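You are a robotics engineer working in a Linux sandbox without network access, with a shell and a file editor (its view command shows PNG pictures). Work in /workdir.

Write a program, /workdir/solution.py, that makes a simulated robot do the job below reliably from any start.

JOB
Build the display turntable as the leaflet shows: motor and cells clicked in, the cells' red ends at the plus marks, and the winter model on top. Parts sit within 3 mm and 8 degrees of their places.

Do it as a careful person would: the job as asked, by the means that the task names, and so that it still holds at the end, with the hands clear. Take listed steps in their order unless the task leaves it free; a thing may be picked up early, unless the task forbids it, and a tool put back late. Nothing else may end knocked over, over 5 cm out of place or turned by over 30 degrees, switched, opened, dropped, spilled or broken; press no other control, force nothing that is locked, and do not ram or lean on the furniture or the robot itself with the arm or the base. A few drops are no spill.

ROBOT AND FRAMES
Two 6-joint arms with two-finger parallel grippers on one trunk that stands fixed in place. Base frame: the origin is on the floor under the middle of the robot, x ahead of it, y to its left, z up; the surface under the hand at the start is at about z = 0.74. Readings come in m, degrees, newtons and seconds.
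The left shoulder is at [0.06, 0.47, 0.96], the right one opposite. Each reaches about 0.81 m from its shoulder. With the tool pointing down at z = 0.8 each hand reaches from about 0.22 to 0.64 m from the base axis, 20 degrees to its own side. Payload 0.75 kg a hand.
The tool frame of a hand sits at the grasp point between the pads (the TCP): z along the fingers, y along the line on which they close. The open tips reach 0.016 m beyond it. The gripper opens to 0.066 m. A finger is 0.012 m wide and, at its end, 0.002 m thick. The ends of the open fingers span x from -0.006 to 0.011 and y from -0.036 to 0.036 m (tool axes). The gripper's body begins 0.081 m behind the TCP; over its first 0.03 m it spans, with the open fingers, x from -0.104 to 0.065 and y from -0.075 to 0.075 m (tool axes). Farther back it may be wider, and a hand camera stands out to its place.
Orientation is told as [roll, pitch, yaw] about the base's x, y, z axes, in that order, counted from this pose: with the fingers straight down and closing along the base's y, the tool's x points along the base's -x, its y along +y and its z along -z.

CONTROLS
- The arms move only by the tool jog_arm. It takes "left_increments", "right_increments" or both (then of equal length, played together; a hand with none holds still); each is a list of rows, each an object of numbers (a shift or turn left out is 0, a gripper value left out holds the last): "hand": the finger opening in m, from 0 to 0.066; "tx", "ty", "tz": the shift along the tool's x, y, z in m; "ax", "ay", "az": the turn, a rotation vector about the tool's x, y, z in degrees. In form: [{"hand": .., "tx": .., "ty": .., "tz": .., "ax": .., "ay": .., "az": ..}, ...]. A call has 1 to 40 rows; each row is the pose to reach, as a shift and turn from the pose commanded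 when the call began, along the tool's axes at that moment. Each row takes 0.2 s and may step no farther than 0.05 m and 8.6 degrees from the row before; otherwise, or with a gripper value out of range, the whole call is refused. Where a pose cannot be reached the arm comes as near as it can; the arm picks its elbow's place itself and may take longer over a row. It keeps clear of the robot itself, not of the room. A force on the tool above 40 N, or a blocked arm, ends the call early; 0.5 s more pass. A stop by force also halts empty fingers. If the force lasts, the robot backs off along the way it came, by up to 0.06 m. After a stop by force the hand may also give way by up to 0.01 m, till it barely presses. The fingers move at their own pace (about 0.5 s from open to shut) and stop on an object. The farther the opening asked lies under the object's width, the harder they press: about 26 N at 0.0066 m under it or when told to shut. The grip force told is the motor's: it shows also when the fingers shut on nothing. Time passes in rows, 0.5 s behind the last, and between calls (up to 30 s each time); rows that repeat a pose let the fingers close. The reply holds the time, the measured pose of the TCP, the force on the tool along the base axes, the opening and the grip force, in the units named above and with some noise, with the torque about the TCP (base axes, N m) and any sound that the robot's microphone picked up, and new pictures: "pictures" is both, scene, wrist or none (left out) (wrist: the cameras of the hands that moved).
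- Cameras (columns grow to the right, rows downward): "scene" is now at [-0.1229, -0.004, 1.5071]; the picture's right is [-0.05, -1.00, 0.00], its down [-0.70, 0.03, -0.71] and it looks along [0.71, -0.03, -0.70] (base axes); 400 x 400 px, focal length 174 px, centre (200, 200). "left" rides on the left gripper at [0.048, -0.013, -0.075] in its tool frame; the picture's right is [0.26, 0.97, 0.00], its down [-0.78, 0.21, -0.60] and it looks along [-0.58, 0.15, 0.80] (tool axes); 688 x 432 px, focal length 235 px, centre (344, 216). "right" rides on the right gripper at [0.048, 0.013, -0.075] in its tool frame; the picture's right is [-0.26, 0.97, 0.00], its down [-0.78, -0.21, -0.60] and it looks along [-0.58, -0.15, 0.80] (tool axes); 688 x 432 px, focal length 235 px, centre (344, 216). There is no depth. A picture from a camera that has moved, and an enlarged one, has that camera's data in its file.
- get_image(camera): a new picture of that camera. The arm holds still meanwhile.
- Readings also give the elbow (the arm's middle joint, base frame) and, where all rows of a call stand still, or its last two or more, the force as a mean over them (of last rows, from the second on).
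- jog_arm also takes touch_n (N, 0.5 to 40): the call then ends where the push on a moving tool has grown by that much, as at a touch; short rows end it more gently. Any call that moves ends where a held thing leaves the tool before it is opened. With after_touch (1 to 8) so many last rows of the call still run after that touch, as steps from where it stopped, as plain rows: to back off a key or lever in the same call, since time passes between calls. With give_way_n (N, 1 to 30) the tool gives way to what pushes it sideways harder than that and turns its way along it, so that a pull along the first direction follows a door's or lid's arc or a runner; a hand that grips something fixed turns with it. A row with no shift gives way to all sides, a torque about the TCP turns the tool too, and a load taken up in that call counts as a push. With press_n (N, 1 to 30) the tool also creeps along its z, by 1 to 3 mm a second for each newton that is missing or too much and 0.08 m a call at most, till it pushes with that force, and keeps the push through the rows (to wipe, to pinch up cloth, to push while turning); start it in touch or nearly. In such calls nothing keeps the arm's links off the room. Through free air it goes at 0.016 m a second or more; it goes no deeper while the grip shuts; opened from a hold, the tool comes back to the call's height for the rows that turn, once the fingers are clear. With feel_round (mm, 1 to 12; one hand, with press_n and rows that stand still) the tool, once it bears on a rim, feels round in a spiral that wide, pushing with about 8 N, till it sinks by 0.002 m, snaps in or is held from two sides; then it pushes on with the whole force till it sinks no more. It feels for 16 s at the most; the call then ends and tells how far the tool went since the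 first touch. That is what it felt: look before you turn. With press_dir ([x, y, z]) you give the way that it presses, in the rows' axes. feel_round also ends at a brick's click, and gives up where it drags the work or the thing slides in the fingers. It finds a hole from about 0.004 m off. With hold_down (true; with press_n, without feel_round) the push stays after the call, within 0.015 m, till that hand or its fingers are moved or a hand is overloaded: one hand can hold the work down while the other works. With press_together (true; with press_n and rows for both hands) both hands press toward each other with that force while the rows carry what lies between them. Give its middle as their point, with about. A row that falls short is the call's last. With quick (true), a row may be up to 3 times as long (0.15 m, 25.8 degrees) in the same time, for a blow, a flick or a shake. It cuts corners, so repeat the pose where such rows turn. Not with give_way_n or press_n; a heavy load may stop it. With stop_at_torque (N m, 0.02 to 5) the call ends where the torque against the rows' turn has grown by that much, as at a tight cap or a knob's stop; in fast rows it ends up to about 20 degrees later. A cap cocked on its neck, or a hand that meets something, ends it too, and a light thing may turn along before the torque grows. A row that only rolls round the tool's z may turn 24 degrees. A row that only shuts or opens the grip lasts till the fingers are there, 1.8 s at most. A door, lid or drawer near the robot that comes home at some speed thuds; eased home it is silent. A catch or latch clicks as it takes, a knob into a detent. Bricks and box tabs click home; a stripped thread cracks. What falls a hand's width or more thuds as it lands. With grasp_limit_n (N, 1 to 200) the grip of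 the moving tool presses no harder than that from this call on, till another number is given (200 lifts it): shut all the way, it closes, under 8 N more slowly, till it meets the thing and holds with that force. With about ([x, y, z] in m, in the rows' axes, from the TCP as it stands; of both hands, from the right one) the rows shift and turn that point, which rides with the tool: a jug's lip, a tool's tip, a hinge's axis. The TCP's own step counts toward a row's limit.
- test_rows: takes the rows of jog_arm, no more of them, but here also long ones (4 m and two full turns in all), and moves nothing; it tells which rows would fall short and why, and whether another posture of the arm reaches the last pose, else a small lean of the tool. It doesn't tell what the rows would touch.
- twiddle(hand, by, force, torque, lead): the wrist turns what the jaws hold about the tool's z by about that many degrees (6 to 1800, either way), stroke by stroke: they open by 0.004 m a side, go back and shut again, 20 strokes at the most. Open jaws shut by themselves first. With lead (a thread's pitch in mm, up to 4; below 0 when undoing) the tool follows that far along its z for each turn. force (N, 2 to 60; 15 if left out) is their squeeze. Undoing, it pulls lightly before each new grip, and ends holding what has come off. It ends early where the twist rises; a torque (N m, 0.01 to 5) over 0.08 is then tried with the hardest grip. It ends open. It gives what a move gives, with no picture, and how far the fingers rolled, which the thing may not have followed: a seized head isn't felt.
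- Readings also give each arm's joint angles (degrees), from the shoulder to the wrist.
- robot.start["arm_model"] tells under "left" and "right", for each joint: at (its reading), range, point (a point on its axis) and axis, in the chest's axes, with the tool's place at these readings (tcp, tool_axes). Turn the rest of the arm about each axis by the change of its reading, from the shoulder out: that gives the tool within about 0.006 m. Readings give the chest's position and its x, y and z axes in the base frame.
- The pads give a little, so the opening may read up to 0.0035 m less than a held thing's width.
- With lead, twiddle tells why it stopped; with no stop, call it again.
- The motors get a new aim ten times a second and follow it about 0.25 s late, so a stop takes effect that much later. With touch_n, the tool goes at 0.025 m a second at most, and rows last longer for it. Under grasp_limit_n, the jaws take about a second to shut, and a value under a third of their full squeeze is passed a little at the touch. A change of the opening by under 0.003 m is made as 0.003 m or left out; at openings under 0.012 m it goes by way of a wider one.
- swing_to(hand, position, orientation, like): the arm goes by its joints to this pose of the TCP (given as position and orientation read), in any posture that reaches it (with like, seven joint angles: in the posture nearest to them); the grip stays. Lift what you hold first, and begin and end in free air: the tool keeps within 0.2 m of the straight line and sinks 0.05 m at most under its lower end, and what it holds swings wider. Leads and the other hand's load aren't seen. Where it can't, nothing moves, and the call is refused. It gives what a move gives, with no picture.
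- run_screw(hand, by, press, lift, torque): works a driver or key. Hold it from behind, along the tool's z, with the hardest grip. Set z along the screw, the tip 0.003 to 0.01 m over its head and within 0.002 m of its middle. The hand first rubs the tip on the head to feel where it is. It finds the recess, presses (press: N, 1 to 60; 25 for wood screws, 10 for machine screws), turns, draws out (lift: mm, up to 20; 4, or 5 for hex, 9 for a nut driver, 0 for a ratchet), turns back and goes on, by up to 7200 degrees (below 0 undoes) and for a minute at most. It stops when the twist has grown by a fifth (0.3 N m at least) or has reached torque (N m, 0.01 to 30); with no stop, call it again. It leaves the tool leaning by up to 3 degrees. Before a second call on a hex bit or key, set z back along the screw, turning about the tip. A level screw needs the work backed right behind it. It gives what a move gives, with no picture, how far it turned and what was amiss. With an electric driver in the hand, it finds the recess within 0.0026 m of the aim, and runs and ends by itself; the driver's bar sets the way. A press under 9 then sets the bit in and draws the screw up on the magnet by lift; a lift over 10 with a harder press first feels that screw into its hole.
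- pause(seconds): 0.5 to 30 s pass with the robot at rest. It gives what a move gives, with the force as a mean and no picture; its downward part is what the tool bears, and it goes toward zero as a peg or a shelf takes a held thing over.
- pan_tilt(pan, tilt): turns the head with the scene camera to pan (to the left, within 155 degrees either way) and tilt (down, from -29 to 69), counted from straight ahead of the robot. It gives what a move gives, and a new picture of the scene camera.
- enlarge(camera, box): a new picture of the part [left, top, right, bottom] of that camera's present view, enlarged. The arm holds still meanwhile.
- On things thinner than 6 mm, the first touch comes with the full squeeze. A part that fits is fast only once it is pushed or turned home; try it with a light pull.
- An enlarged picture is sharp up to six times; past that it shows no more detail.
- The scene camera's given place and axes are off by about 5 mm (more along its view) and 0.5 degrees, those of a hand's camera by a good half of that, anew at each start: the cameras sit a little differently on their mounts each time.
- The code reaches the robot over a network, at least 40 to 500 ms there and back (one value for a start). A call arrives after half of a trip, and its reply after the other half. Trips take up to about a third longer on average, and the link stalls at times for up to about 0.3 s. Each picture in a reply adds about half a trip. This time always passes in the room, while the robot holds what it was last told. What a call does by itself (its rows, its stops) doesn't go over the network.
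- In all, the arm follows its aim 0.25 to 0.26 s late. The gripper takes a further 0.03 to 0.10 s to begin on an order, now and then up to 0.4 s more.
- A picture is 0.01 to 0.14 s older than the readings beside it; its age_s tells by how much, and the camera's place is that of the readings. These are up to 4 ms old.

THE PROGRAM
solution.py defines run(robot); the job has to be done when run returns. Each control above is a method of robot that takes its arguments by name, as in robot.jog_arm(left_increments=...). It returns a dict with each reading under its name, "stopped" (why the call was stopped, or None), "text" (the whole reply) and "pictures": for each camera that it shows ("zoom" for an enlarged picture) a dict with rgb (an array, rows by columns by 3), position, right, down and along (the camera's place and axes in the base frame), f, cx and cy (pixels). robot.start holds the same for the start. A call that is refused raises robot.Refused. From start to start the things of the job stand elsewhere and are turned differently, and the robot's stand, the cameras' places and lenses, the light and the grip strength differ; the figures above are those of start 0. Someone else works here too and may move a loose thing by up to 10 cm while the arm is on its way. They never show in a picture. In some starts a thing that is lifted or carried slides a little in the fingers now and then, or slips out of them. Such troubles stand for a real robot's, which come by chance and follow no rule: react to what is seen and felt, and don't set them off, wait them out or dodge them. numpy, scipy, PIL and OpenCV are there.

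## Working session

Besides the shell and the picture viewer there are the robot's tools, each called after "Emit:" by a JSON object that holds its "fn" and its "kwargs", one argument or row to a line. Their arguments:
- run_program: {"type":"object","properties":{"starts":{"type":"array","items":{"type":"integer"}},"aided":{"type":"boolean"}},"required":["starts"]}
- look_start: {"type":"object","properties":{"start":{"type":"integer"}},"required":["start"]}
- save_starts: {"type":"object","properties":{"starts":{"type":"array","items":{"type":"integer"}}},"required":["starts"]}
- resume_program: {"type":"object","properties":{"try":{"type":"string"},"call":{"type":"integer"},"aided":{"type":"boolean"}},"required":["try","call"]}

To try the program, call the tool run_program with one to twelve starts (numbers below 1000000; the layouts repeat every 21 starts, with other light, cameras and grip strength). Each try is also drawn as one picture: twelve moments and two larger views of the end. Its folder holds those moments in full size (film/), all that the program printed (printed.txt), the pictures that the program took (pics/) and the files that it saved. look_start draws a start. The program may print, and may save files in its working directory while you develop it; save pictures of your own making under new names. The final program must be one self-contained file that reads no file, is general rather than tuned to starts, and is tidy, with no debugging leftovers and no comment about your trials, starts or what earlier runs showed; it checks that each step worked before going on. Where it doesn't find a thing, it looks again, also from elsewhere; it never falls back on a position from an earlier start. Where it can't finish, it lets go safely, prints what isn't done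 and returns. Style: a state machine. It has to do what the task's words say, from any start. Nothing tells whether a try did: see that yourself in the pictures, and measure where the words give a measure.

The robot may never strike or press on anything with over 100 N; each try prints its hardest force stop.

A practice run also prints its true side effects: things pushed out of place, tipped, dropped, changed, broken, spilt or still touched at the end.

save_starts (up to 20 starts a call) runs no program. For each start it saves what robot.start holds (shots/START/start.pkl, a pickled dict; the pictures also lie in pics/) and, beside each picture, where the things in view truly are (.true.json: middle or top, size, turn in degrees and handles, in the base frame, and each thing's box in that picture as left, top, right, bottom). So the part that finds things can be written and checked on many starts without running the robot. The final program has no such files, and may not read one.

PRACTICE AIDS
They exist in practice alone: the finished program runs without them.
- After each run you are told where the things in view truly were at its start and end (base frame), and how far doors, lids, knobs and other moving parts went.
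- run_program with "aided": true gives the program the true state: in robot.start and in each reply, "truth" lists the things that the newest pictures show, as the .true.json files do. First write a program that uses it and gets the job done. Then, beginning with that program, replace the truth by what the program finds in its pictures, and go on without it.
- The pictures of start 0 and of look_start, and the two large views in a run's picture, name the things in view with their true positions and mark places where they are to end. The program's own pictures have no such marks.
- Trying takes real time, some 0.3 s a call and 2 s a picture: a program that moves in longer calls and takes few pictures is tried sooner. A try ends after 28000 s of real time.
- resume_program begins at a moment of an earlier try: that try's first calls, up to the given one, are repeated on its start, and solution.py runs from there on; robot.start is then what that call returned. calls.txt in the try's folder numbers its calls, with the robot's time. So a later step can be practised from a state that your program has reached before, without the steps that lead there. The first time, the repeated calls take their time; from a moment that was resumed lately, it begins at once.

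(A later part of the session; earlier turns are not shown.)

```bash
cd /workdir; cat src/a_geometry.py src/b_shapes.py src/c_vision.py
```

```text
"""Builds the display turntable in the leaflet's order: cells, motor, gears, rollers, platter, model.

The scene camera finds the things, the hand cameras fit their shapes, and a state machine
fetches, seats and checks one part after the other.  Lengths are metres and angles radians,
except in the shapes, which are drawn in millimetres.
"""
import contextlib
import copy
import enum
import itertools
from dataclasses import dataclass, field, replace

import cv2
import numpy as np
from scipy import ndimage, optimize
from scipy.spatial import ConvexHull

MM, DEG = 1e-3, np.pi / 180
X, Y, Z = np.eye(3)
TOOL_DOWN = np.diag([-1., 1., -1.])


class Trouble(Exception):
    """A step did not work; the state machine decides what to do about it."""


BAD_DATA = ValueError, IndexError, cv2.error


# ---------------------------------------------------------------- geometry

def turn(vector):
    return cv2.Rodrigues(np.array(vector, float))[0]


def turn_vector(rotation):
    return cv2.Rodrigues(np.ascontiguousarray(rotation))[0].ravel()


def frame(place=(0, 0, 0), rotation=np.eye(3)):
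    pose = np.eye(4)
    pose[:3, :3], pose[:3, 3] = rotation, place
    return pose


def flat(x, y, z=0., yaw=0.):
    return frame((x, y, z), turn(Z * yaw))


def inverse(pose):
    return frame(-pose[:3, :3].T @ pose[:3, 3], pose[:3, :3].T)


def carry(pose, points):
    return np.asarray(points) @ pose[:3, :3].T + pose[:3, 3]


def nudged(pose, change):
    """The pose turned about its own origin by change[:3] and shifted by change[3:], in the outer axes."""
    return frame(pose[:3, 3] + change[3:6], turn(change[:3]) @ pose[:3, :3])


def shifted(pose, shift):
    return frame(pose[:3, 3] + shift, pose[:3, :3])


def difference(pose, origin):
    return np.r_[turn_vector(pose[:3, :3] @ origin[:3, :3].T), pose[:3, 3] - origin[:3, 3]]


def norm(vector):
    return np.linalg.norm(vector, axis=-1)


def unit(vector):
    return vector / np.maximum(norm(vector), 1e-12)[..., None]


def heading(vector):
    return np.arctan2(vector[1], vector[0])


def wrapped(angle):
    return (angle + np.pi) % (2 * np.pi) - np.pi


def between(a, b):
    """The shortest rotation vector that takes direction a to direction b."""
    cross = np.cross(a, b)
    return unit(cross) * np.arctan2(norm(cross), a @ b)


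def apart(pose, other):
    """The level distance between two poses."""
    return norm(pose[:2, 3] - other[:2, 3])


def spread(degrees, millimetres):
    """Standard deviations of a pose: three turns and three shifts."""
    return np.r_[np.broadcast_to(degrees, 3) * DEG, np.broadcast_to(millimetres, 3) * MM]


# ---------------------------------------------------------------- shapes

PAINTS = dict(table=(165, 165, 165), dark=(30, 30, 30), floor=(125, 125, 125), post=(85, 85, 85),
              steel=(120, 120, 120), bed=(55, 55, 55), finger=(25, 25, 25), red=(160, 45, 35),
              green=(40, 90, 55), pale=(85, 110, 95), orange=(170, 80, 30), yellow=(180, 140, 30),
              white=(190, 184, 170), brass=(120, 90, 20), felt=(125, 40, 48), bore=(85, 80, 70),
              winter=(150, 150, 150), hidden=(0, 0, 0))
PAINT = {name: index for index, name in enumerate(PAINTS)}
COLOURS = np.array(list(PAINTS.values()), float)
ALONG_X = frame(rotation=np.array([[0, 0, 1], [1, 0, 0], [0, 1, 0]]))


class Shape:
    """A closed surface of flat, painted faces."""

    def __init__(self):
        self.corners, self.faces, self.paints = [], [], []

    def add(self, corners, faces, paints, pose):
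        self.faces += [np.array(face) + len(self.corners) for face in faces]
        self.paints += [PAINT[paint] for paint in np.broadcast_to(paints, len(faces))]
        self.corners += list(carry(pose, np.array(corners) * MM))
        return self

    def lathe(self, profile, paints, pose=np.eye(4), sides=32):
        """Turns (radius, height) points about z: a solid if they begin on the axis, else a ring."""
        solid = profile[0][0] == 0
        paints = list(np.broadcast_to(paints, len(profile) - solid))
        rings = profile[1:-1] if solid else profile
        angles, grow = np.arange(sides) * 2 * np.pi / sides, 2 / (1 + np.cos(np.pi / sides))
        corners = [(r * grow * np.cos(a), r * grow * np.sin(a), z) for r, z in rings for a in angles]
        faces, painted = [], []
        for j in range(len(rings) - solid):
            low, high = j * sides, (j + 1) % len(rings) * sides
            faces += [(low + i, low + (i + 1) % sides, high + (i + 1) % sides, high + i) for i in range(sides)]
            painted += [paints[j + solid]] * sides
        if solid:
            faces += [range(sides - 1, -1, -1), range(len(corners) - sides, len(corners))]
            painted += [paints[0], paints[-1]]
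        return self.add(corners, faces, painted, pose)

    def prism(self, outline, low, high, paint, pose=np.eye(4)):
        n = len(outline)
        faces = [range(n - 1, -1, -1), range(n, 2 * n)] + [(i, (i + 1) % n, n + (i + 1) % n, n + i) for i in range(n)]
        return self.add([(x, y, z) for z in (low, high) for x, y in outline], faces, paint, pose)

    def hull(self, corners, paint, pose=np.eye(4)):
        corners = np.array(corners, float)
        hull = ConvexHull(corners)
        faces = [face if np.cross(*np.diff(corners[face], axis=0)) @ plane[:3] > 0 else face[::-1]
                 for face, plane in zip(hull.simplices, hull.equations)]
        return self.add(corners, faces, paint, pose)

    def done(self):
        self.corners, self.paints = np.array(self.corners), np.array(self.paints)
        loops = [(face, np.roll(face, -1)) for face in self.faces]
        self.normals = unit(np.array([np.cross(self.corners[a], self.corners[b]).sum(0) for a, b in loops]))
        self.anchors = self.corners[[face[0] for face in self.faces]]
        owner = {edge: index for index, loop in enumerate(loops) for edge in zip(*loop)}
        self.edges = np.array([(a, b, index, owner[b, a]) for (a, b), index in owner.items() if a < b])
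        return self


def oblong(x, y):
    return [(-x, -y), (x, -y), (x, y), (-x, y)]


def spot(x, y, z=0., degrees=0.):
    return flat(x * MM, y * MM, z * MM, degrees * DEG)


FLOOR = 8 * MM
POST, RING, BAYS, FORKS = (-33.23, 33.23), (-57.23, 33.23), (-30, -60), (90, 210, 330)


def base_shape():
    """Origin: on the floor plate under the spindle; +x toward the plus marks, -y toward the switch."""
    shape = Shape().lathe([(0, -8), (89, -8), (89, 0), (0, 0)], 'floor', sides=48)
    shape.lathe([(92, 0), (92, 13.9), (88, 13.9), (88, 0)], 'dark', sides=96)
    for place, radius, top in (((0, 0), 4, 50), (POST, 3, 33)):
        shape.lathe([(0, 0), (2 * radius, 0), (2 * radius, 18), (0, 18)], ['post', 'post', 'floor'], spot(*place))
        shape.lathe([(0, 18), (radius, 18), (radius, top - 2.3), (radius - 1.15, top), (0, top)], 'steel', spot(*place), 20)
    shape.lathe([(15.45, 0), (15.45, 6.9), (13.7, 6.9), (12.33, 5.5), (12.33, 0)], 'dark', spot(*RING))
    half = [(6.45, 0), (6.45, 30.85), (4.6, 30.85), (2.9, 28.4), (2.9, 24.35)]
    for degrees, (low, high) in itertools.product(FORKS, ((63.1, 66.35), (77.7, 81))):
        shape.prism(half + [(-y, z) for y, z in half[::-1]], low, high, 'dark', spot(0, 0, 0, degrees) @ ALONG_X)
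    for y in BAYS:
        shape.prism(oblong(25.2, 4.05), 0, 1.2, 'bed', spot(0, y))
        for degrees, x in itertools.product((0, 180), (-18, 18)):
            clip = [(7.65, 0), (10.55, 0), (10.55, 10.7), (9.1, 10.7), (7.65, 8.7)]
            shape.prism(clip, x - 2.9, x + 2.9, 'dark', spot(0, y, 0, degrees) @ ALONG_X)
        for degrees in (90, 270):
            contact = [(25.75, 0), (26.65, 0), (26.65, 11), (28.7, 13.8), (27.8, 14.3), (25.75, 11)]
            shape.prism(contact, -5.8, 5.8, 'steel', spot(0, y, 0, degrees) @ ALONG_X)
        shape.prism(oblong(6.5, 1.58), 0, .15, 'red', spot(38, y)).prism(oblong(1.58, 6.5), 0, .15, 'red', spot(38, y))
        shape.prism(oblong(6.5, 1.58), 0, .15, 'bed', spot(-38, y))
    return shape.prism(oblong(8.8, 2), 2.2, 9.5, 'red', spot(0, -92.4)).done()


def cell_shape():
    """Along x, the red end at +x."""
    profile = [(0, -25), (6.4, -25), (7, -24.4), (7, 9), (7, 23), (6.4, 23.6), (2.6, 23.6), (2.6, 25), (0, 25)]
    return Shape().lathe(profile, ['pale', 'green', 'green', 'red', 'red', 'red', 'steel', 'steel'], ALONG_X, 24).done()


def roller_shape():
    half = [(0, 9.5), (2.5, 9.5), (2.5, 5), (7.6, 5), (9, 3.6)]
    paints = ['steel'] * 2 + ['orange'] * 5 + ['steel'] * 2
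    return Shape().lathe([(r, -x) for r, x in half] + half[::-1], paints, ALONG_X, 24).done()


def motor_shape():
    shape = Shape().lathe([(0, 0), (10.9, 0), (12, 1.1), (12, 15.9), (10.9, 17), (0, 17)], 'steel')
    return shape.lathe([(0, 18), (6, 18), (6, 24), (0, 24)], 'brass', sides=24).done()


def gear_shape(radius, hub, bore, paint):
    """The disc's radius is taken halfway up the teeth."""
    profile = [(radius, 0), (radius, 5.3), (hub, 5.3), (hub, 13), (bore, 13), (bore, 0)]
    return Shape().lathe(profile, [paint] * 4 + ['bore', paint], sides=40).done()


def platter_shape():
    shape = Shape().lathe([(0, 0), (91, 0), (91, 21), (87, 21), (0, 21)], ['dark'] * 3 + ['felt'], sides=96)
    return shape.lathe([(0, 21), (18, 21), (18, 35), (16, 37), (0, 37)], 'dark').done()


def model_shape():
    """Origin: under the middle of the mount; the gun points along -y."""
    shape = Shape().lathe([(0, 0), (25, 0), (25, 20), (0, 20)], 'yellow').prism(oblong(23.5, 46), 20, 26, 'dark')
    hull = [(25, -40, 26), (25, 49, 26), (25, 49, 39.5), (25, -25, 39.5), (25, -40, 36), (15, -50, 33), (15, -50, 26)]
    turret = [(16, -11, 39.5), (7, -22, 39.5), (16, 22, 39.5), (14.5, -10, 51), (6, -21, 51), (14.5, 20, 51)]
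    for piece in (hull, turret, [(1.5, y, z) for y in (-83, -21) for z in (44.5, 47)]):
        shape.hull(piece + [(-x, y, z) for x, y, z in piece], 'winter')
    return shape.done()


def fingertips_shape(gap):
    """In the grip frame: the origin lies between the ends of the fingers, which point along z."""
    finger = [(x, y, 0) for x in (-5, 5) for y in (-.13, 1.5)]
    finger += [(-20.8, 4.35, -45), (14.1, 4.35, -45), (14.1, 21.7, -45), (-20.8, 14.2, -45)]
    shape = Shape()
    for side in (1, -1):
        shape.hull(np.array(finger) * (1, side, 1), 'finger', frame(Y * side * gap / 2))
    shape.done().paints[shape.normals[:, 2] < -.9] = PAINT['hidden']
    return shape


def hand_shape(gap):
    """All that the hand hides from its own camera, in the grip frame."""
    finger = [(x, y, 0) for x in (-5, 5) for y in (-.13, 1.5)] + [(-33, 7.5, -78), (16, 5, -52), (16, 25.5, -52), (-33, 30, -78)]
    root = [(x, y, z) for x, z in ((14, -49), (25, -60), (25, -75), (-33, -78)) for y in (7, 38)]
    shape = Shape().prism(oblong(28, 62), -88, -76, 'hidden', spot(-10, 0))
    for side, piece in itertools.product((1, -1), (finger, root)):
        shape.hull(np.array(piece) * (1, side, 1), 'hidden', frame(Y * side * gap / 2))
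    return shape.done()


# ---------------------------------------------------------------- pictures

def camera_pose(picture):
    left, _, right = np.linalg.svd(np.array([picture['right'], picture['down'], picture['along']], float).T)
    return frame(picture['position'], left @ right)


def grey_gains(rgb):
    """Channel gains that make the table, which fills most of the picture, neutral."""
    pixels = cv2.blur(rgb, (5, 5))[::4, ::4].reshape(-1, 3) + 1.
    level = pixels.mean(1)
    pixels = pixels[(level > .6 * np.median(level)) & (pixels.max(1) < 250)]
    return 1 / np.median(pixels / pixels.mean(1, keepdims=True), 0)


def warm(colours):
    """Whether colours are red, orange, yellow or brown."""
    return colours[..., 0] - colours[..., 2] > .25 * (colours.mean(-1) + 4)


class View:
    """A colour-balanced picture and the pose of its camera."""

    def __init__(self, picture, pose, gains):
        self.image = picture['rgb'].astype(np.float32) * gains.astype(np.float32)
        self.f, self.centre = picture['f'], np.array([picture['cx'], picture['cy']]) - .5
        self.size = np.array(self.image.shape[1::-1])
        self.pose, self.screens, self.blurs = pose, [], {}

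    def blurred(self, sigma):
        sigma = round(max(.7, sigma) * 2) / 2 + .2
        if sigma not in self.blurs:
            self.blurs[sigma] = cv2.GaussianBlur(self.image, (0, 0), sigma) * max(1, sigma / 1.2)
        return self.blurs[sigma]

    def pixels(self, points):
        """Of points in the camera's axes."""
        return points[..., :2] / np.maximum(points[..., 2:], 1e-3) * self.f + self.centre

    def project(self, points):
        return self.pixels(carry(inverse(self.pose), points))

    def on_level(self, pixel, height):
        ray = self.pose[:3, :3] @ np.r_[(pixel - self.centre) / self.f, 1]
        return self.pose[:3, 3] + ray * (height - self.pose[2, 3]) / ray[2]

    def scale(self, point):
        """Pixels a metre at that point."""
        return self.f / max(carry(inverse(self.pose), point)[2], .02)

    def inside(self, pixels, margin=0):
        return ((pixels > margin) & (pixels < self.size - 1 - margin)).all(-1)

    def around(self, point, radius):
        """The part of the picture near a point."""
        half = radius * self.scale(point)
        low = np.clip(self.project(point) - half, 0, self.size - 9).astype(int)
        high = np.clip(self.project(point) + half, low + 9, self.size).astype(int)
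        part = copy.copy(self)
        part.image, part.centre, part.size, part.blurs = self.image[low[1]:high[1], low[0]:high[0]], self.centre - low, high - low, {}
        return part


def overhead(eye, level, corner, size):
    """An empty view straight down from the eye; on the level a pixel is a millimetre, and the first lies at the corner."""
    picture = dict(rgb=np.zeros(size[::-1] + (3,)), f=(eye[2] - level) / MM,
                   cx=(eye[0] - corner[0]) / MM + .5, cy=(corner[1] - eye[1]) / MM + .5)
    return View(picture, frame(eye, turn(X * np.pi)), np.ones(3))


def sample(image, pixels):
    pixels = pixels.astype(np.float32)
    return cv2.remap(image, pixels[..., 0], pixels[..., 1], cv2.INTER_LINEAR, borderMode=cv2.BORDER_REPLICATE)


class Drawing:
    """What a view should show: for each pixel the inverse depth, the paint and whose surface it is."""

    def __init__(self, view, bodies):
        self.view, size = view, view.size[::-1]
        self.nearness, self.paint, self.owner = np.zeros(size, np.float32), np.zeros(size, np.int8), np.zeros(size, np.int8)
        for shape, pose in view.screens:
            self.draw(shape, pose, 0)
        for shape, pose in bodies:
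            self.draw(shape, inverse(view.pose) @ pose, 0)

    def including(self, shape, pose):
        other = copy.copy(self)
        other.nearness, other.paint, other.owner = self.nearness.copy(), self.paint.copy(), self.owner.copy()
        other.draw(shape, inverse(self.view.pose) @ pose, 1)
        return other

    def draw(self, shape, pose, owner):
        view = self.view
        corners, normals = carry(pose, shape.corners), shape.normals @ pose[:3, :3].T
        offsets = (normals * carry(pose, shape.anchors)).sum(1)
        pixels = np.clip(view.pixels(corners), -2e4, 2e4)
        xs, ys = (((np.arange(n) - c) / view.f).astype(np.float32) for n, c in zip(view.size, view.centre))
        for index in np.flatnonzero(offsets < -1e-5):
            face = shape.faces[index]
            outline, depths = pixels[face], corners[face, 2]
            x0, y0 = np.maximum(outline.min(0), 0).astype(int)
            x1, y1 = np.minimum(outline.max(0) + 2, view.size).astype(int)
            if x1 <= x0 or y1 <= y0 or depths.max() < .004:
                continue
            mask = np.zeros((y1 - y0, x1 - x0), np.uint8)
            cv2.fillPoly(mask, [np.round((outline - (x0, y0)) * 16).astype(np.int32)], 1, shift=4)
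            a, b, c = normals[index] / offsets[index]
            nearness = np.clip(a * xs[x0:x1] + b * ys[y0:y1, None] + c, 1 / depths.max(), 1 / max(depths.min(), .004))
            window = np.s_[y0:y1, x0:x1]
            mask = (mask > 0) & (nearness > self.nearness[window])
            self.nearness[window][mask] = nearness[mask]
            self.paint[window][mask], self.owner[window][mask] = shape.paints[index], owner


def heights(bodies, level, corner, size):
    """The top of the bodies over the level, on the grid of an overhead view; also that view."""
    view = overhead(np.r_[corner + np.array(size) * (MM / 2, -MM / 2), level + 200], level, corner, size)
    return np.maximum(200 - 1 / np.maximum(Drawing(view, bodies).nearness, 1 / 200), 0), view


def contrast_table():
    """For each pair of paints: the colour direction of the step between them, and whether its sign is known."""
    level = COLOURS.mean(1)
    hue = COLOURS - level[:, None]
    step, vivid = hue[None] - hue[:, None], norm(hue) > 25
    coloured = (vivid[None] | vivid[:, None]) & (norm(step) > 20)
    ratio = np.log((level[None] + 1) / (level[:, None] + 1))
    ratio[PAINT['steel']] *= .6
    ratio[:, PAINT['steel']] *= .6
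    shaded = ~coloured & (np.abs(ratio) > .6)
    tinted = ~coloured & ~shaded & (norm(step) > 10)
    direction = np.ones(step.shape) / 3 ** .5
    direction[shaded] *= np.sign(ratio[shaded])[:, None]
    direction[coloured], direction[tinted] = unit(step[coloured]), 3 * unit(step[tinted])
    return direction, coloured | shaded | tinted


STEP_COLOUR, STEP_SIGNED = contrast_table()


class Outline:
    """Points on the visible edges of a shape, with the way across each edge and its expected colour step."""

    def __init__(self, backdrop, shape, pose, creases=False, spacing=3.):
        view, drawing = backdrop.view, backdrop.including(shape, pose)
        pose = inverse(view.pose) @ pose
        corners = carry(pose, shape.corners)
        facing = ((shape.normals @ pose[:3, :3].T) * carry(pose, shape.anchors)).sum(1) < 0
        start, end, one, two = shape.edges.T
        border = (facing[one] != facing[two]) | facing[one] & (shape.paints[one] != shape.paints[two])
        if creases:
            border |= facing[one] & ((shape.normals[one] * shape.normals[two]).sum(1) < .8)
        start, end, one, two = shape.edges[border & (corners[start, 2] > .01) & (corners[end, 2] > .01)].T
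        runs = view.pixels(corners[end]) - view.pixels(corners[start])
        totals = np.r_[0, np.cumsum(np.minimum(norm(runs), 2000))]
        marks = np.arange(spacing / 2, totals[-1], spacing)
        edge = np.searchsorted(totals, marks) - 1
        share = ((marks - totals[edge]) / np.diff(totals)[edge])[:, None]
        points = shape.corners[start[edge]] * (1 - share) + shape.corners[end[edge]] * share
        pixels, depth = view.pixels(carry(pose, points)), carry(pose, points)[:, 2]
        across = unit(runs[edge]) @ [[0, 1], [-1, 0]]

        def beside(layer, distance):
            where = np.clip(np.round(pixels + distance * across).astype(int), 0, view.size - 1)
            return layer[where[:, 1], where[:, 0]]

        own = shape.paints[np.where(facing[one], one, two)[edge]]
        before, after = beside(drawing.paint, -1.6), beside(drawing.paint, 1.6)
        nearness = np.array([beside(drawing.nearness, -1.6), beside(drawing.nearness, 1.6)])
        slack = .5 * MM + 2.5 * depth / view.f
        keep = view.inside(pixels, 4) & (nearness.min(0) * (depth - slack) < 1) & (nearness.max(0) * (depth - 3 * slack) < 1)
        keep &= (before == own) & (beside(drawing.owner, -1.6) > 0) | (after == own) & (beside(drawing.owner, 1.6) > 0)
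        keep &= (before == beside(drawing.paint, -2.8)) & (after == beside(drawing.paint, 2.8))
        for distance in (-5, -1.6, 1.6, 5):
            keep &= beside(drawing.paint, distance) != PAINT['hidden']
        if not creases:
            keep &= STEP_SIGNED[before, after]
        self.view, self.points, self.pixels, self.across = view, points[keep], pixels[keep], across[keep]
        self.colour, self.signed = STEP_COLOUR[before, after][keep], STEP_SIGNED[before, after][keep]

    def measure(self, image, reach):
        """Finds each edge in the picture within reach pixels; sets self.found and self.weight."""
        steps = np.arange(-reach - 1.5, reach + 1.51, .5)
        line = self.pixels[:, None] + steps[:, None] * self.across[:, None]
        along = (self.across @ [[0, 1], [-1, 0]])[:, None]
        profile = (sum(sample(image, line + k * along) for k in (-1, 0, 1)) / 3 * self.colour[:, None]).sum(2)
        slope = profile[:, 2:] - profile[:, :-2]
        slope = np.where(self.signed[:, None], slope, np.abs(slope))
        left, middle, right, steps = slope[:, :-2], slope[:, 1:-1], slope[:, 2:], steps[2:-2]
        peaks = np.where((middle >= left) & (middle >= right), middle, 0)
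        best = np.arange(len(peaks)), np.argmax(peaks * np.exp(-.5 * (steps / reach) ** 2), 1)
        bend = np.minimum(left[best] - 2 * middle[best] + right[best], -1e-6)
        offset = steps[best[1]] + np.clip(.25 * (left[best] - right[best]) / bend, -.3, .3)
        self.found = self.pixels + offset[:, None] * self.across
        self.weight = np.clip((peaks[best] - 2) / 8, 0, 1) * np.where(self.signed, 1, .4)

    def misfit(self, pose):
        """The distances to the found edges in pixels, and their derivatives by a nudge of the pose."""
        view, world = self.view, carry(pose, self.points)
        seen = carry(inverse(view.pose), world)
        slope = np.c_[self.across, -(self.across * seen[:, :2]).sum(1) / seen[:, 2]] * view.f / seen[:, 2:]
        slope = slope @ view.pose[:3, :3].T
        return ((view.pixels(seen) - self.found) * self.across).sum(1), np.c_[np.cross(world - pose[:3, 3], slope), slope]


@dataclass
class Sighting:
    """A fitted pose, how well it fits, and on how many points with a known step of colour it rests."""
    pose: np.ndarray
    score: float
    count: int = 0
    covariance: np.ndarray = None


def fit(backdrop, shape, pose, prior, deviation, blur=0., reaches=(8, 5, 3, 2.5), creases=False):
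    """Moves the pose till the shape's edges lie on the picture's; the score is the share that then do."""
    view = backdrop.view
    scale = view.scale(pose[:3, 3])
    sigma, stiffness = blur * scale, np.diag(1 / deviation ** 2)
    for reach in reaches:
        outline = Outline(backdrop, shape, pose, creases and reach < 6)
        if len(outline.points) < 12:
            if creases and reach >= 6:
                continue
            return Sighting(pose, 0.)
        reach = round(max(reach, reach ** 2 * .04 * MM * scale) + sigma)
        outline.measure(view.blurred(sigma), reach)
        for _ in range(4):
            miss, slope = outline.misfit(pose)
            weight = outline.weight / (1 + (4 * miss / reach) ** 2) / max(1., sigma)
            covariance = np.linalg.inv(slope.T @ (slope * weight[:, None]) + stiffness)
            pose = nudged(pose, -covariance @ (slope.T @ (weight * miss) + stiffness @ difference(pose, prior)))
    good = (np.abs(outline.misfit(pose)[0]) < 1.2 + .5 * sigma) & (outline.weight > .15)
    worth = np.where(outline.signed, 1, .3)
    return Sighting(pose, good @ worth / worth.sum(), outline.signed.sum(), covariance)


def search(backdrop, shape, poses, radius, blur=0., creases=False, level=True):
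    """Slides the shape's outline over the picture for each pose; gives the best place, moved on its level."""
    view = backdrop.view
    scale = view.scale(poses[0][:3, 3])
    stride = max(1, round(radius * scale / 16))
    image = view.blurred(max(blur * scale, stride, 1))
    slopes = np.concatenate([cv2.Sobel(image, cv2.CV_32F, *order) / 8 for order in ((1, 0), (0, 1))], 2)
    steps = np.arange(-round(radius * scale / stride), round(radius * scale / stride) + 1) * stride
    best = Sighting(poses[0], 0.)
    for pose in poses:
        outline = Outline(backdrop, shape, pose, creases)
        if len(outline.points) < 10:
            continue
        some = np.s_[::len(outline.points) // 250 + 1]
        pixels, across, colour = np.round(outline.pixels[some]).astype(int), outline.across[some], outline.colour[some]
        columns = np.clip(pixels[:, 0, None, None] + steps, 0, view.size[0] - 1)
        rows = np.clip(pixels[:, 1, None, None] + steps[:, None], 0, view.size[1] - 1)
        local = slopes[rows, columns]
        dx, dy = (np.einsum('nijc,nc->nij', part, colour) for part in (local[..., :3], local[..., 3:]))
        cosine = (dx * across[:, 0, None, None] + dy * across[:, 1, None, None]) / (np.hypot(dx, dy) + 3)
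        scores = (cosine * np.where(outline.signed[some, None, None], np.abs(cosine), cosine / 2)).mean(0)
        row, column = np.unravel_index(scores.argmax(), scores.shape)
        if scores[row, column] > best.score:
            shift = np.array([steps[column], steps[row]])
            place = view.on_level(view.project(pose[:3, 3]) + shift, pose[2, 3]) if level else \
                pose[:3, 3] + view.pose[:3, :2] @ shift / scale
            best = Sighting(frame(place, pose[:3, :3]), scores[row, column])
    return best
```

```bash
cd /workdir; cat src/c_vision2.py src/d_arm.py
```

```text
# The winter model seen from above, dark (0) to light (9), in 2 mm squares; the gun points to the left.
MODEL_LOOK = """
....620112567643546554323444334566666545566655544
.546641133467752445555322344444677778758788868877
.655454333346651124233210111332455677758678869999
.665555455554210010000000000000111333446545656777
5666777776763100112333444445443222234457744556665
6654556776641111125778877788877543333456743445566
4445556776512320157778777778878877545788854434666
2356667776423212576677788878888888656778864434666
4566666665431125777777788878888888655678854445666
4566554454320167887778788888888888644457853456667
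4555432343211278888888877788888888644457854456678
5555333343245578888888888888888888543357833456678
6777777777667678888888888888888888643258843456666
6665653565455578888888888888888888654578853445566
5677742255233378888788777788888888656688854444567
5777763235322368886678788878888888646778854455677
5677774346323346887878788888888888645789954555567
5577777776212544787888889888888888657889855545567
5555688887522554578888888889988888667899955555677
5666788888645766567888988899998877778899844544556
5546787888755546656677777778887767788999622443345
.434664466533321332222333222334455566654222333445
.634666556666654554343442432345788889635454459999
.665643346787666677773344877776889999549865469999
....656667777667789886566898887898998459998779999
"""


class Camouflage:
    """Finds the winter model, whose outline hardly shows against the table, by its markings."""
    COARSE, FINE = (2.2, 4.5), (1, 5)

    def __init__(self, shape):
        digits = np.array([list(row) for row in MODEL_LOOK.split()])
        grey = np.where(digits == '.', '5', digits).astype(np.float32)
        x, y = np.meshgrid(np.arange(-24, 25, 2) * MM, np.arange(-48, 49, 2) * MM, indexing='ij')
        tops, above = heights([(shape, np.eye(4))], 0., np.array([-.03, .06]), (60, 120))
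        z = sample(tops, above.project(np.dstack([x, y, 0 * x])))
        self.shape, known = shape, (digits != '.') & (z > .02)
        self.points = np.dstack([x, y, z])[known]
        self.patterns = {band: self.band(grey, band, 1 / (2 * MM))[known] for band in (self.COARSE, self.FINE)}

    @staticmethod
    def band(grey, band, scale):
        fine, coarse = (cv2.GaussianBlur(grey, (0, 0), size * MM * scale) for size in band)
        return fine - coarse

    def matcher(self, backdrop, pose, band):
        """A function that tells for poses near this one, each shifted in many ways, how well the markings agree."""
        view = backdrop.view
        image = self.band(np.log(view.image.mean(2) + 20), band, view.scale(pose[:3, 3] + Z * .04))
        hidden = (backdrop.paint == PAINT['hidden']).astype(np.float32)
        seen = carry(inverse(view.pose) @ pose, self.points)
        nearness = sample(backdrop.including(self.shape, pose).nearness, view.pixels(seen)[None])[0]
        some = nearness * (seen[:, 2] - 4 * MM) < 1 if band is self.FINE else np.s_[::3]
        points, pattern = self.points[some], self.patterns[band][some]

        def agreement(pose, shifts=np.zeros((1, 3))):
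            pixels = view.project(carry(pose, points) + shifts[:, None])
            values = sample(image, pixels) * view.inside(pixels) * (1 - sample(hidden, pixels))
            used = (values != 0).mean(1)
            return values @ pattern / np.sqrt(((values ** 2).sum(1) + 1e-2) * (pattern @ pattern) * np.maximum(used, .8))
        return agreement if len(points) > 100 else lambda pose, shifts=[0]: np.zeros(len(shifts))

    def search(self, backdrop, poses, radius):
        steps = np.arange(-radius, radius + MM, 3 * MM)
        shifts = np.array([(x, y, 0) for x in steps for y in steps])
        agreement = self.matcher(backdrop, poses[0], self.COARSE)
        scores = np.array([agreement(pose, shifts) for pose in poses])
        return [shifted(poses[index], shifts[scores[index].argmax()]) for index in np.argsort(-scores.max(1))[:4]]

    def fit(self, backdrop, pose, deviation):
        agreement, step = self.matcher(backdrop, pose, self.FINE), np.minimum(deviation, spread(2, 1.5))

        def cost(change):
            return .004 * ((change * step / deviation) ** 2).sum() - agreement(nudged(pose, change * step))[0]
        best = optimize.minimize(cost, np.zeros(6), method='Nelder-Mead',
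                                 options=dict(initial_simplex=np.r_[np.zeros((1, 6)), np.eye(6)], xatol=.05, fatol=1e-3))
        pose = nudged(pose, best.x * step)
        return Sighting(pose, 1.3 * agreement(pose)[0], len(self.points))
# ---------------------------------------------------------------- arms

JOINTS = [0, 1, 3, 4, 5, 6]
TIPS = frame((3.8 * MM, 0, 14.9 * MM))
OPEN = .066
SLACK = np.radians([[-.17, -1.9, -.7, -.12, -.25, -.15], [.15, -.3, .1, .12, .15, .15]])
SLACK_RANGE = np.radians([.3, 1, .6, .4, .5, .4])
EASY_RANGE = np.radians([[-172, -45, 18, -102, 10, -172], [172, 90, 157, 102, 117, 172]])
STIFFNESS = np.array([100, 265, 300, 100, 120, 100])
WRIST = [3, 4, 5]


def read_pose(reply, side):
    roll, pitch, yaw = np.radians(reply[side + '_orientation'])
    return frame(reply[side + '_position'], turn(Z * yaw) @ turn(Y * pitch) @ turn(X * roll) @ TOOL_DOWN)


class Arm:
    """One arm, steered by its joints.  Its poses are those of the grip frame, corrected by the calibration."""

    def __init__(self, robot, side):
        self.robot, self.side, self.sign = robot, side, 1 if side == 'left' else -1
        start, model = robot.start, robot.start['arm_model'][side]
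        chest = frame(start['chest position'], np.array(start['chest axes'], float).T)
        self.zero = np.radians(model['at'])[JOINTS]
        self.points = carry(chest, np.array(model['point'])[JOINTS])
        self.axes = unit(np.array(model['axis'])[JOINTS] @ chest[:3, :3].T)
        self.tool = chest @ frame(model['tcp'], turn(turn_vector(np.array(model['tool_axes'], float).T)))
        self.range = np.radians(model['range'])[JOINTS]
        self.limits = np.clip(self.range + [-.3 * DEG, .3 * DEG], *EASY_RANGE[..., None])
        self.shoulder = self.points[1]
        self.nominal_mount = inverse(read_pose(start, side)) @ camera_pose(start['pictures'][side])
        self.mount, self.offsets = self.nominal_mount, np.zeros(6)
        self.grip_in_camera = inverse(self.mount) @ TIPS
        self.gains = grey_gains(start['pictures'][side]['rgb'])
        self.slack, self.held, self.load = SLACK.copy(), np.eye(4), 0.
        self.clicked, self.failed_picks = False, []
        self.take(start)
        self.lose_aim()

    def chain(self, joints):
        """The tool's pose as the motors tell it, and how it changes with each joint."""
        rotation, shift, axes, points = np.eye(3), np.zeros(3), np.empty((6, 3)), np.empty((6, 3))
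        for i in range(6):
            axes[i], points[i] = rotation @ self.axes[i], rotation @ self.points[i] + shift
            rotation = rotation @ turn(self.axes[i] * (joints[i] - self.zero[i]))
            shift = points[i] - rotation @ self.points[i]
        pose = frame(shift, rotation) @ self.tool
        return pose, np.c_[axes, np.cross(axes, pose[:3, 3] - points)].T

    def unchain(self, pose, joints):
        for _ in range(25):
            now, slopes = self.chain(joints)
            miss = difference(pose, now)
            if np.abs(miss).max() < 2e-5:
                return joints
            step = np.linalg.solve(slopes.T @ slopes + 1e-6 * np.eye(6), slopes.T @ miss)
            joints = joints + step / max(1, np.abs(step).max() / .5)
        return None

    def camera(self, joints):
        return self.chain(joints + self.offsets)[0] @ self.mount

    @property
    def pose(self):
        return self.camera(self.joints) @ self.grip_in_camera

    def stretch(self, pose):
        """The distance from the shoulder to the wrist at this pose."""
        return norm(pose[:3, 3] - .215 * pose[:3, 2] - self.shoulder)

    def solve(self, pose, near=None):
        """The joint readings that give this pose, or None where it is out of easy reach."""
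        tool = pose @ inverse(self.mount @ self.grip_in_camera)
        if near is None:
            wrist = tool[:3, 3] - .2 * tool[:3, 2] - self.shoulder
            if norm(wrist) > .62:
                return None
            near = np.radians([0, 30, 80, 0, 70, 0])
            for joint in (0, 5):
                now, slopes = self.chain(near)
                angle = heading(wrist) - heading(now[:3, 3] - self.shoulder) if joint == 0 else \
                    heading(tool[:3, 1]) - heading(now[:3, 1])
                near[joint] += wrapped(angle) * np.sign(slopes[2, joint])
        joints = self.unchain(tool, near + self.offsets)
        if joints is None:
            return None
        joints = wrapped(joints - self.offsets)
        return joints if ((joints > self.limits[:, 0]) & (joints < self.limits[:, 1])).all() else None

    def take(self, reply):
        rough = np.radians(reply[self.side + '_joint angles'])[JOINTS]
        fine = self.unchain(read_pose(reply, self.side), rough)
        self.joints = rough if fine is None or np.abs(fine - rough).max() > DEG else fine
        self.gap, self.force = reply[self.side + '_finger_gap'], np.array(reply[self.side + '_contact_force'])
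        self.reply = reply
        self.listen(reply)

    def listen(self, reply):
        self.clicked = self.clicked or any(word in str(reply.get('heard')) for word in ('snap', 'click'))

    def lose_aim(self):
        """The commanded pose is only guessed from now till the next swing."""
        self.aim, self.adrift = self.joints + self.slack.mean(0), True

    def wait(self, seconds=.5):
        self.take(self.robot.pause(seconds=seconds))

    def swing(self, joints):
        """An absolute move in free air, after which the commanded pose is known."""
        tool = self.chain(joints)[0]
        r = tool[:3, :3] @ TOOL_DOWN.T
        angles = np.degrees([np.arctan2(r[2, 1], r[2, 2]), -np.arcsin(r[2, 0]), np.arctan2(r[1, 0], r[0, 0])])
        self.take(self.robot.swing_to(hand=self.side, position=tool[:3, 3].tolist(), orientation=angles.tolist(),
                                      like=np.insert(np.degrees(joints), 2, 0).tolist()))
        self.aim, self.adrift = joints, False
        self.check_arrival()

    def check_arrival(self):
        if self.reply['stopped'] or 'out of reach' in self.reply['text']:
            self.lose_aim()
            raise Trouble(f"the {self.side} arm did not arrive: {self.reply['stopped'] or 'out of reach'}")

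    def command(self, aims, gap=None, **options):
        """Plays joint aims as rows."""
        dense, last = [], self.aim
        for aim in np.clip(aims, *(self.range + [.1 * DEG, -.1 * DEG]).T):
            speeds = np.array([self.chain(joints)[1] @ (aim - last) for joints in np.linspace(last, aim, 3)])
            count = int(max(norm(speeds[:, :3]).max() / (7.5 * DEG), norm(speeds[:, 3:]).max() / .044)) + 1
            dense += list(np.linspace(last, aim, count + 1)[1:])
            last = aim
        for first in range(0, len(dense), 40):
            origin, rows = inverse(self.chain(self.aim)[0]), []
            for aim in dense[first:first + 40]:
                step = origin @ self.chain(aim)[0]
                values = np.r_[step[:3, 3], np.degrees(turn_vector(step[:3, :3]))].tolist()
                rows.append(dict(zip(('tx', 'ty', 'tz', 'ax', 'ay', 'az'), values), **({} if gap is None else {'hand': gap})))
            self.take(self.robot.jog_arm(**{self.side + '_increments': rows}, **options))
            self.aim = aim
            self.check_arrival()

    def lead(self, joints, force):
        """How far the soft joints' aims must lie ahead for the hand to exert this force."""
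        return self.chain(joints)[1][3:].T @ force / STIFFNESS

    def follow(self, path, gap=None, learn=False, extra=0.):
        """Moves through joint readings, each joint led by the lag that its friction needs that way."""
        lag = np.clip(self.aim - self.joints - self.lead(self.joints, Z * self.load), *self.slack)
        last, aims = self.joints, []
        for joints in path:
            way = np.where(np.abs(joints - last) > .03 * DEG, np.sign(joints - last), 0)
            lag = np.where(way > 0, self.slack[1], np.where(way < 0, self.slack[0], lag))
            aims.append(joints + lag + extra + self.lead(joints, Z * self.load))
            last = joints
        self.command(aims, gap)
        if learn:
            lesson = np.repeat((.4, .25), 3) * np.clip(last - self.joints, -.5 * DEG, .5 * DEG)
            self.slack = np.clip(self.slack + np.where(way == [[-1], [1]], lesson, 0), SLACK - SLACK_RANGE, SLACK + SLACK_RANGE)
            self.slack[0] = self.slack.min(0)

    def line(self, pose, stride=.03, near=False):
        """Joint readings along the straight way to a pose."""
        goal = self.solve(pose, self.joints if near else None)
        if goal is None:
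            raise Trouble(f'a place is out of the {self.side} arm\'s reach')
        start = self.pose[:3, 3]
        count = int(max(norm(pose[:3, 3] - start) / stride, np.abs(goal - self.joints).max() / (6.5 * DEG))) + 1
        path = []
        for share in np.arange(1, count) / count:
            joints = self.joints + share * (goal - self.joints)
            facing = (self.camera(joints) @ self.grip_in_camera)[:3, :3]
            straight = self.solve(frame(start + share * (pose[:3, 3] - start), facing), joints)
            path.append(joints if straight is None else straight)
        return path + [goal]

    def move(self, pose, gap=None, stride=.03):
        self.follow(self.line(pose, stride), gap)

    def miss(self, goal, joints=None):
        """How far what is held (or the fingers' end) stands from the goal."""
        return difference(self.camera(self.joints if joints is None else joints) @ self.grip_in_camera @ self.held, goal)

    def approximate(self, goal, joints, free):
        """The joints, changed only in the free ones, that bring what is held nearest to the goal."""
        joints, here = joints.copy(), self.camera(joints) @ self.grip_in_camera @ self.held
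        weights = np.array([.02, .02, .02, 1, 1, 1 in free])
        slopes = np.array([self.miss(here, joints + step) / 1e-3 for step in np.eye(6)[free] * 1e-3]).T
        bounds = np.array([np.minimum(self.limits[:, 0], joints), np.maximum(self.limits[:, 1], joints)])[:, free]
        for _ in range(4):
            wanted = -self.miss(goal, joints) * weights
            joints[free] += optimize.lsq_linear(slopes * weights[:, None], wanted, bounds - joints[free], 'bvls').x
        return joints

    def nudge(self, goal, leeway, share=1., **options):
        """A small move, by that share of the height, that spares the sticky joints as far as the leeway in height allows."""
        for free in (WRIST, [1] + WRIST, [1, 2] + WRIST, [0, 1, 2] + WRIST):
            joints = self.approximate(goal, self.joints, free)
            left = self.miss(goal, joints)
            if norm(left[:3]) < 1.6 * DEG and abs(left[5]) < leeway:
                break
        if share < 1:
            joints = self.approximate(goal, self.joints + share * (joints - self.joints), WRIST)
        rows = 2 + int(share * norm(self.miss(goal)[3:]) / .005)
        self.follow(np.linspace(self.joints, joints, rows + 1)[1:], **options)

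    def settle(self, goal, within=1.5 * MM, leeway=2.5 * MM):
        """Corrects in free air till the goal is met."""
        for _ in range(6):
            miss = self.miss(goal)
            if norm(miss[3:5]) < within and abs(miss[5]) < leeway and norm(miss[:3]) < 2 * DEG:
                return
            self.nudge(goal, leeway, learn=True)

    def rise(self, height):
        """Goes straight up to this height of the fingers' end, or as far as the arm reaches."""
        for _ in range(3):
            pose = self.pose
            steps = np.arange(height - pose[2, 3], 4 * MM, -5 * MM)
            goal = next((shifted(pose, Z * step) for step in steps if self.solve(shifted(pose, Z * step), self.joints) is not None), None)
            if goal is None:
                break
            self.follow(self.line(goal, .008, near=True))
        if self.adrift:
            self.swing(self.aim)

    def sink(self, goal, depth=0., step=3 * MM, guided=-np.inf):
        """Goes down over the goal in small steps, to that depth or till it bears; gives the height left.

        Below the height from which it is guided, it no longer steers sideways."""
        stalls, idle = 0, max(self.force[2], 2)
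        for _ in range(60):
            miss = self.miss(goal)
            height = miss[5]
            if height < MM - depth or stalls > 3 or stalls > 1 and self.force[2] > idle + 7:
                break
            target = shifted(goal, miss[3:] * (1, 1, 0) * (height < guided) - Z * depth)
            self.nudge(target, .5 * MM, min(step / (height + depth), 1), extra=np.eye(6)[1] * stalls * .3 * DEG)
            stalls = stalls + 1 if height - self.miss(goal)[5] < .6 * MM else max(stalls - 1, 0)
        return self.miss(goal)[5]

    def press(self, force):
        """Pushes straight down, giving way sideways, till it feels that force or hears a click."""
        for _ in range(8):
            if self.clicked or self.force[2] > force - 2:
                return
            change = self.force * (.7, .7, 0) - Z * min(force - self.force[2], 8)
            try:
                self.command(np.linspace(self.aim, self.aim + self.lead(self.joints, change), 4)[1:])
            except Trouble:
                return

    def relax(self):
        self.follow([self.joints])

    def grip(self, gap, **options):
        self.command([self.aim], gap, **options)

    def look(self, at=None, zoom=1.):
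        """A new picture of the hand's camera, enlarged round a point."""
        if at is None:
            reply = self.robot.get_image(camera=self.side)
        else:
            whole = View(self.robot.start['pictures'][self.side], self.camera(self.joints), self.gains)
            half = whole.size / zoom / 2
            middle = np.clip(whole.project(at), half, whole.size - half)
            reply = self.robot.enlarge(camera=self.side, box=np.r_[middle - half, middle + half].tolist())
        self.listen(reply)
        picture = reply['pictures'][self.side if at is None else 'zoom']
        joints = self.unchain(camera_pose(picture) @ inverse(self.nominal_mount), self.joints)
        self.joints = self.joints if joints is None else joints
        view = View(picture, self.camera(self.joints), self.gains)
        view.screens = [(hand_shape(self.gap), self.grip_in_camera)]
        return view


class Calibration:
    """A Kalman filter over both arms' joint offsets and camera mounts, the base's place and the table's height."""

    def __init__(self, arms, table):
        self.arms, self.mounts = arms, [arm.mount for arm in arms]
        self.state = np.r_[np.zeros(27), table]
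        arm = np.r_[np.array([1.5, .6, .6, 2.5, 2.5, 2.5]) * DEG, spread(.3, 1.2)]
        self.covariance = np.diag(np.r_[arm, arm, 0, 0, 0, 2 * MM] ** 2)
        self.drift = np.diag(np.r_[np.tile(np.r_[np.full(6, .02 * DEG), spread(.01, .03)], 2), np.zeros(4)] ** 2)

    @property
    def table(self):
        return self.state[27]

    @staticmethod
    def base_in(state):
        return flat(state[24], state[25], state[27] + FLOOR, state[26])

    @property
    def base(self):
        return self.base_in(self.state)

    def base_moved(self, pose):
        self.state[24:27] = pose[0, 3], pose[1, 3], heading(pose[:3, 0])
        self.covariance[24:27], self.covariance[:, 24:27] = 0, 0
        self.covariance[24:27, 24:27] = np.diag([.05, .05, .3]) ** 2

    def update(self, arm, view, sighting):
        """Takes in one sight of the base, unless it is too surprising; tells whether it did."""
        index, base_in_camera = self.arms.index(arm), inverse(view.pose) @ sighting.pose
        axes = np.kron(np.eye(2), view.pose[:3, :3])
        noise = np.diag(spread(.12, .3) ** 2) + 2 * axes.T @ sighting.covariance @ axes

        def miss(state):
            own = state[12 * index:12 * index + 12]
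            camera = arm.chain(arm.joints + own[:6])[0] @ nudged(self.mounts[index], own[6:])
            return difference(inverse(camera) @ self.base_in(state), base_in_camera)

        covariance, state = self.covariance + self.drift, self.state
        for _ in range(3):
            slopes = np.array([(miss(state + step) - miss(state - step)) / 2e-3 for step in np.eye(28) * 1e-3]).T
            innovation = slopes @ (state - self.state) - miss(state)
            doubt = np.linalg.inv(slopes @ covariance @ slopes.T + noise)
            gain = covariance @ slopes.T @ doubt
            state = self.state + gain @ innovation
        expected = innovation @ doubt @ innovation < 8 ** 2
        if expected:
            self.state, self.covariance = state, covariance - gain @ slopes @ covariance
            for each, mount, own in zip(self.arms, self.mounts, state[:24].reshape(2, 12)):
                each.offsets, each.mount = own[:6], nudged(mount, own[6:])
        return expected
```

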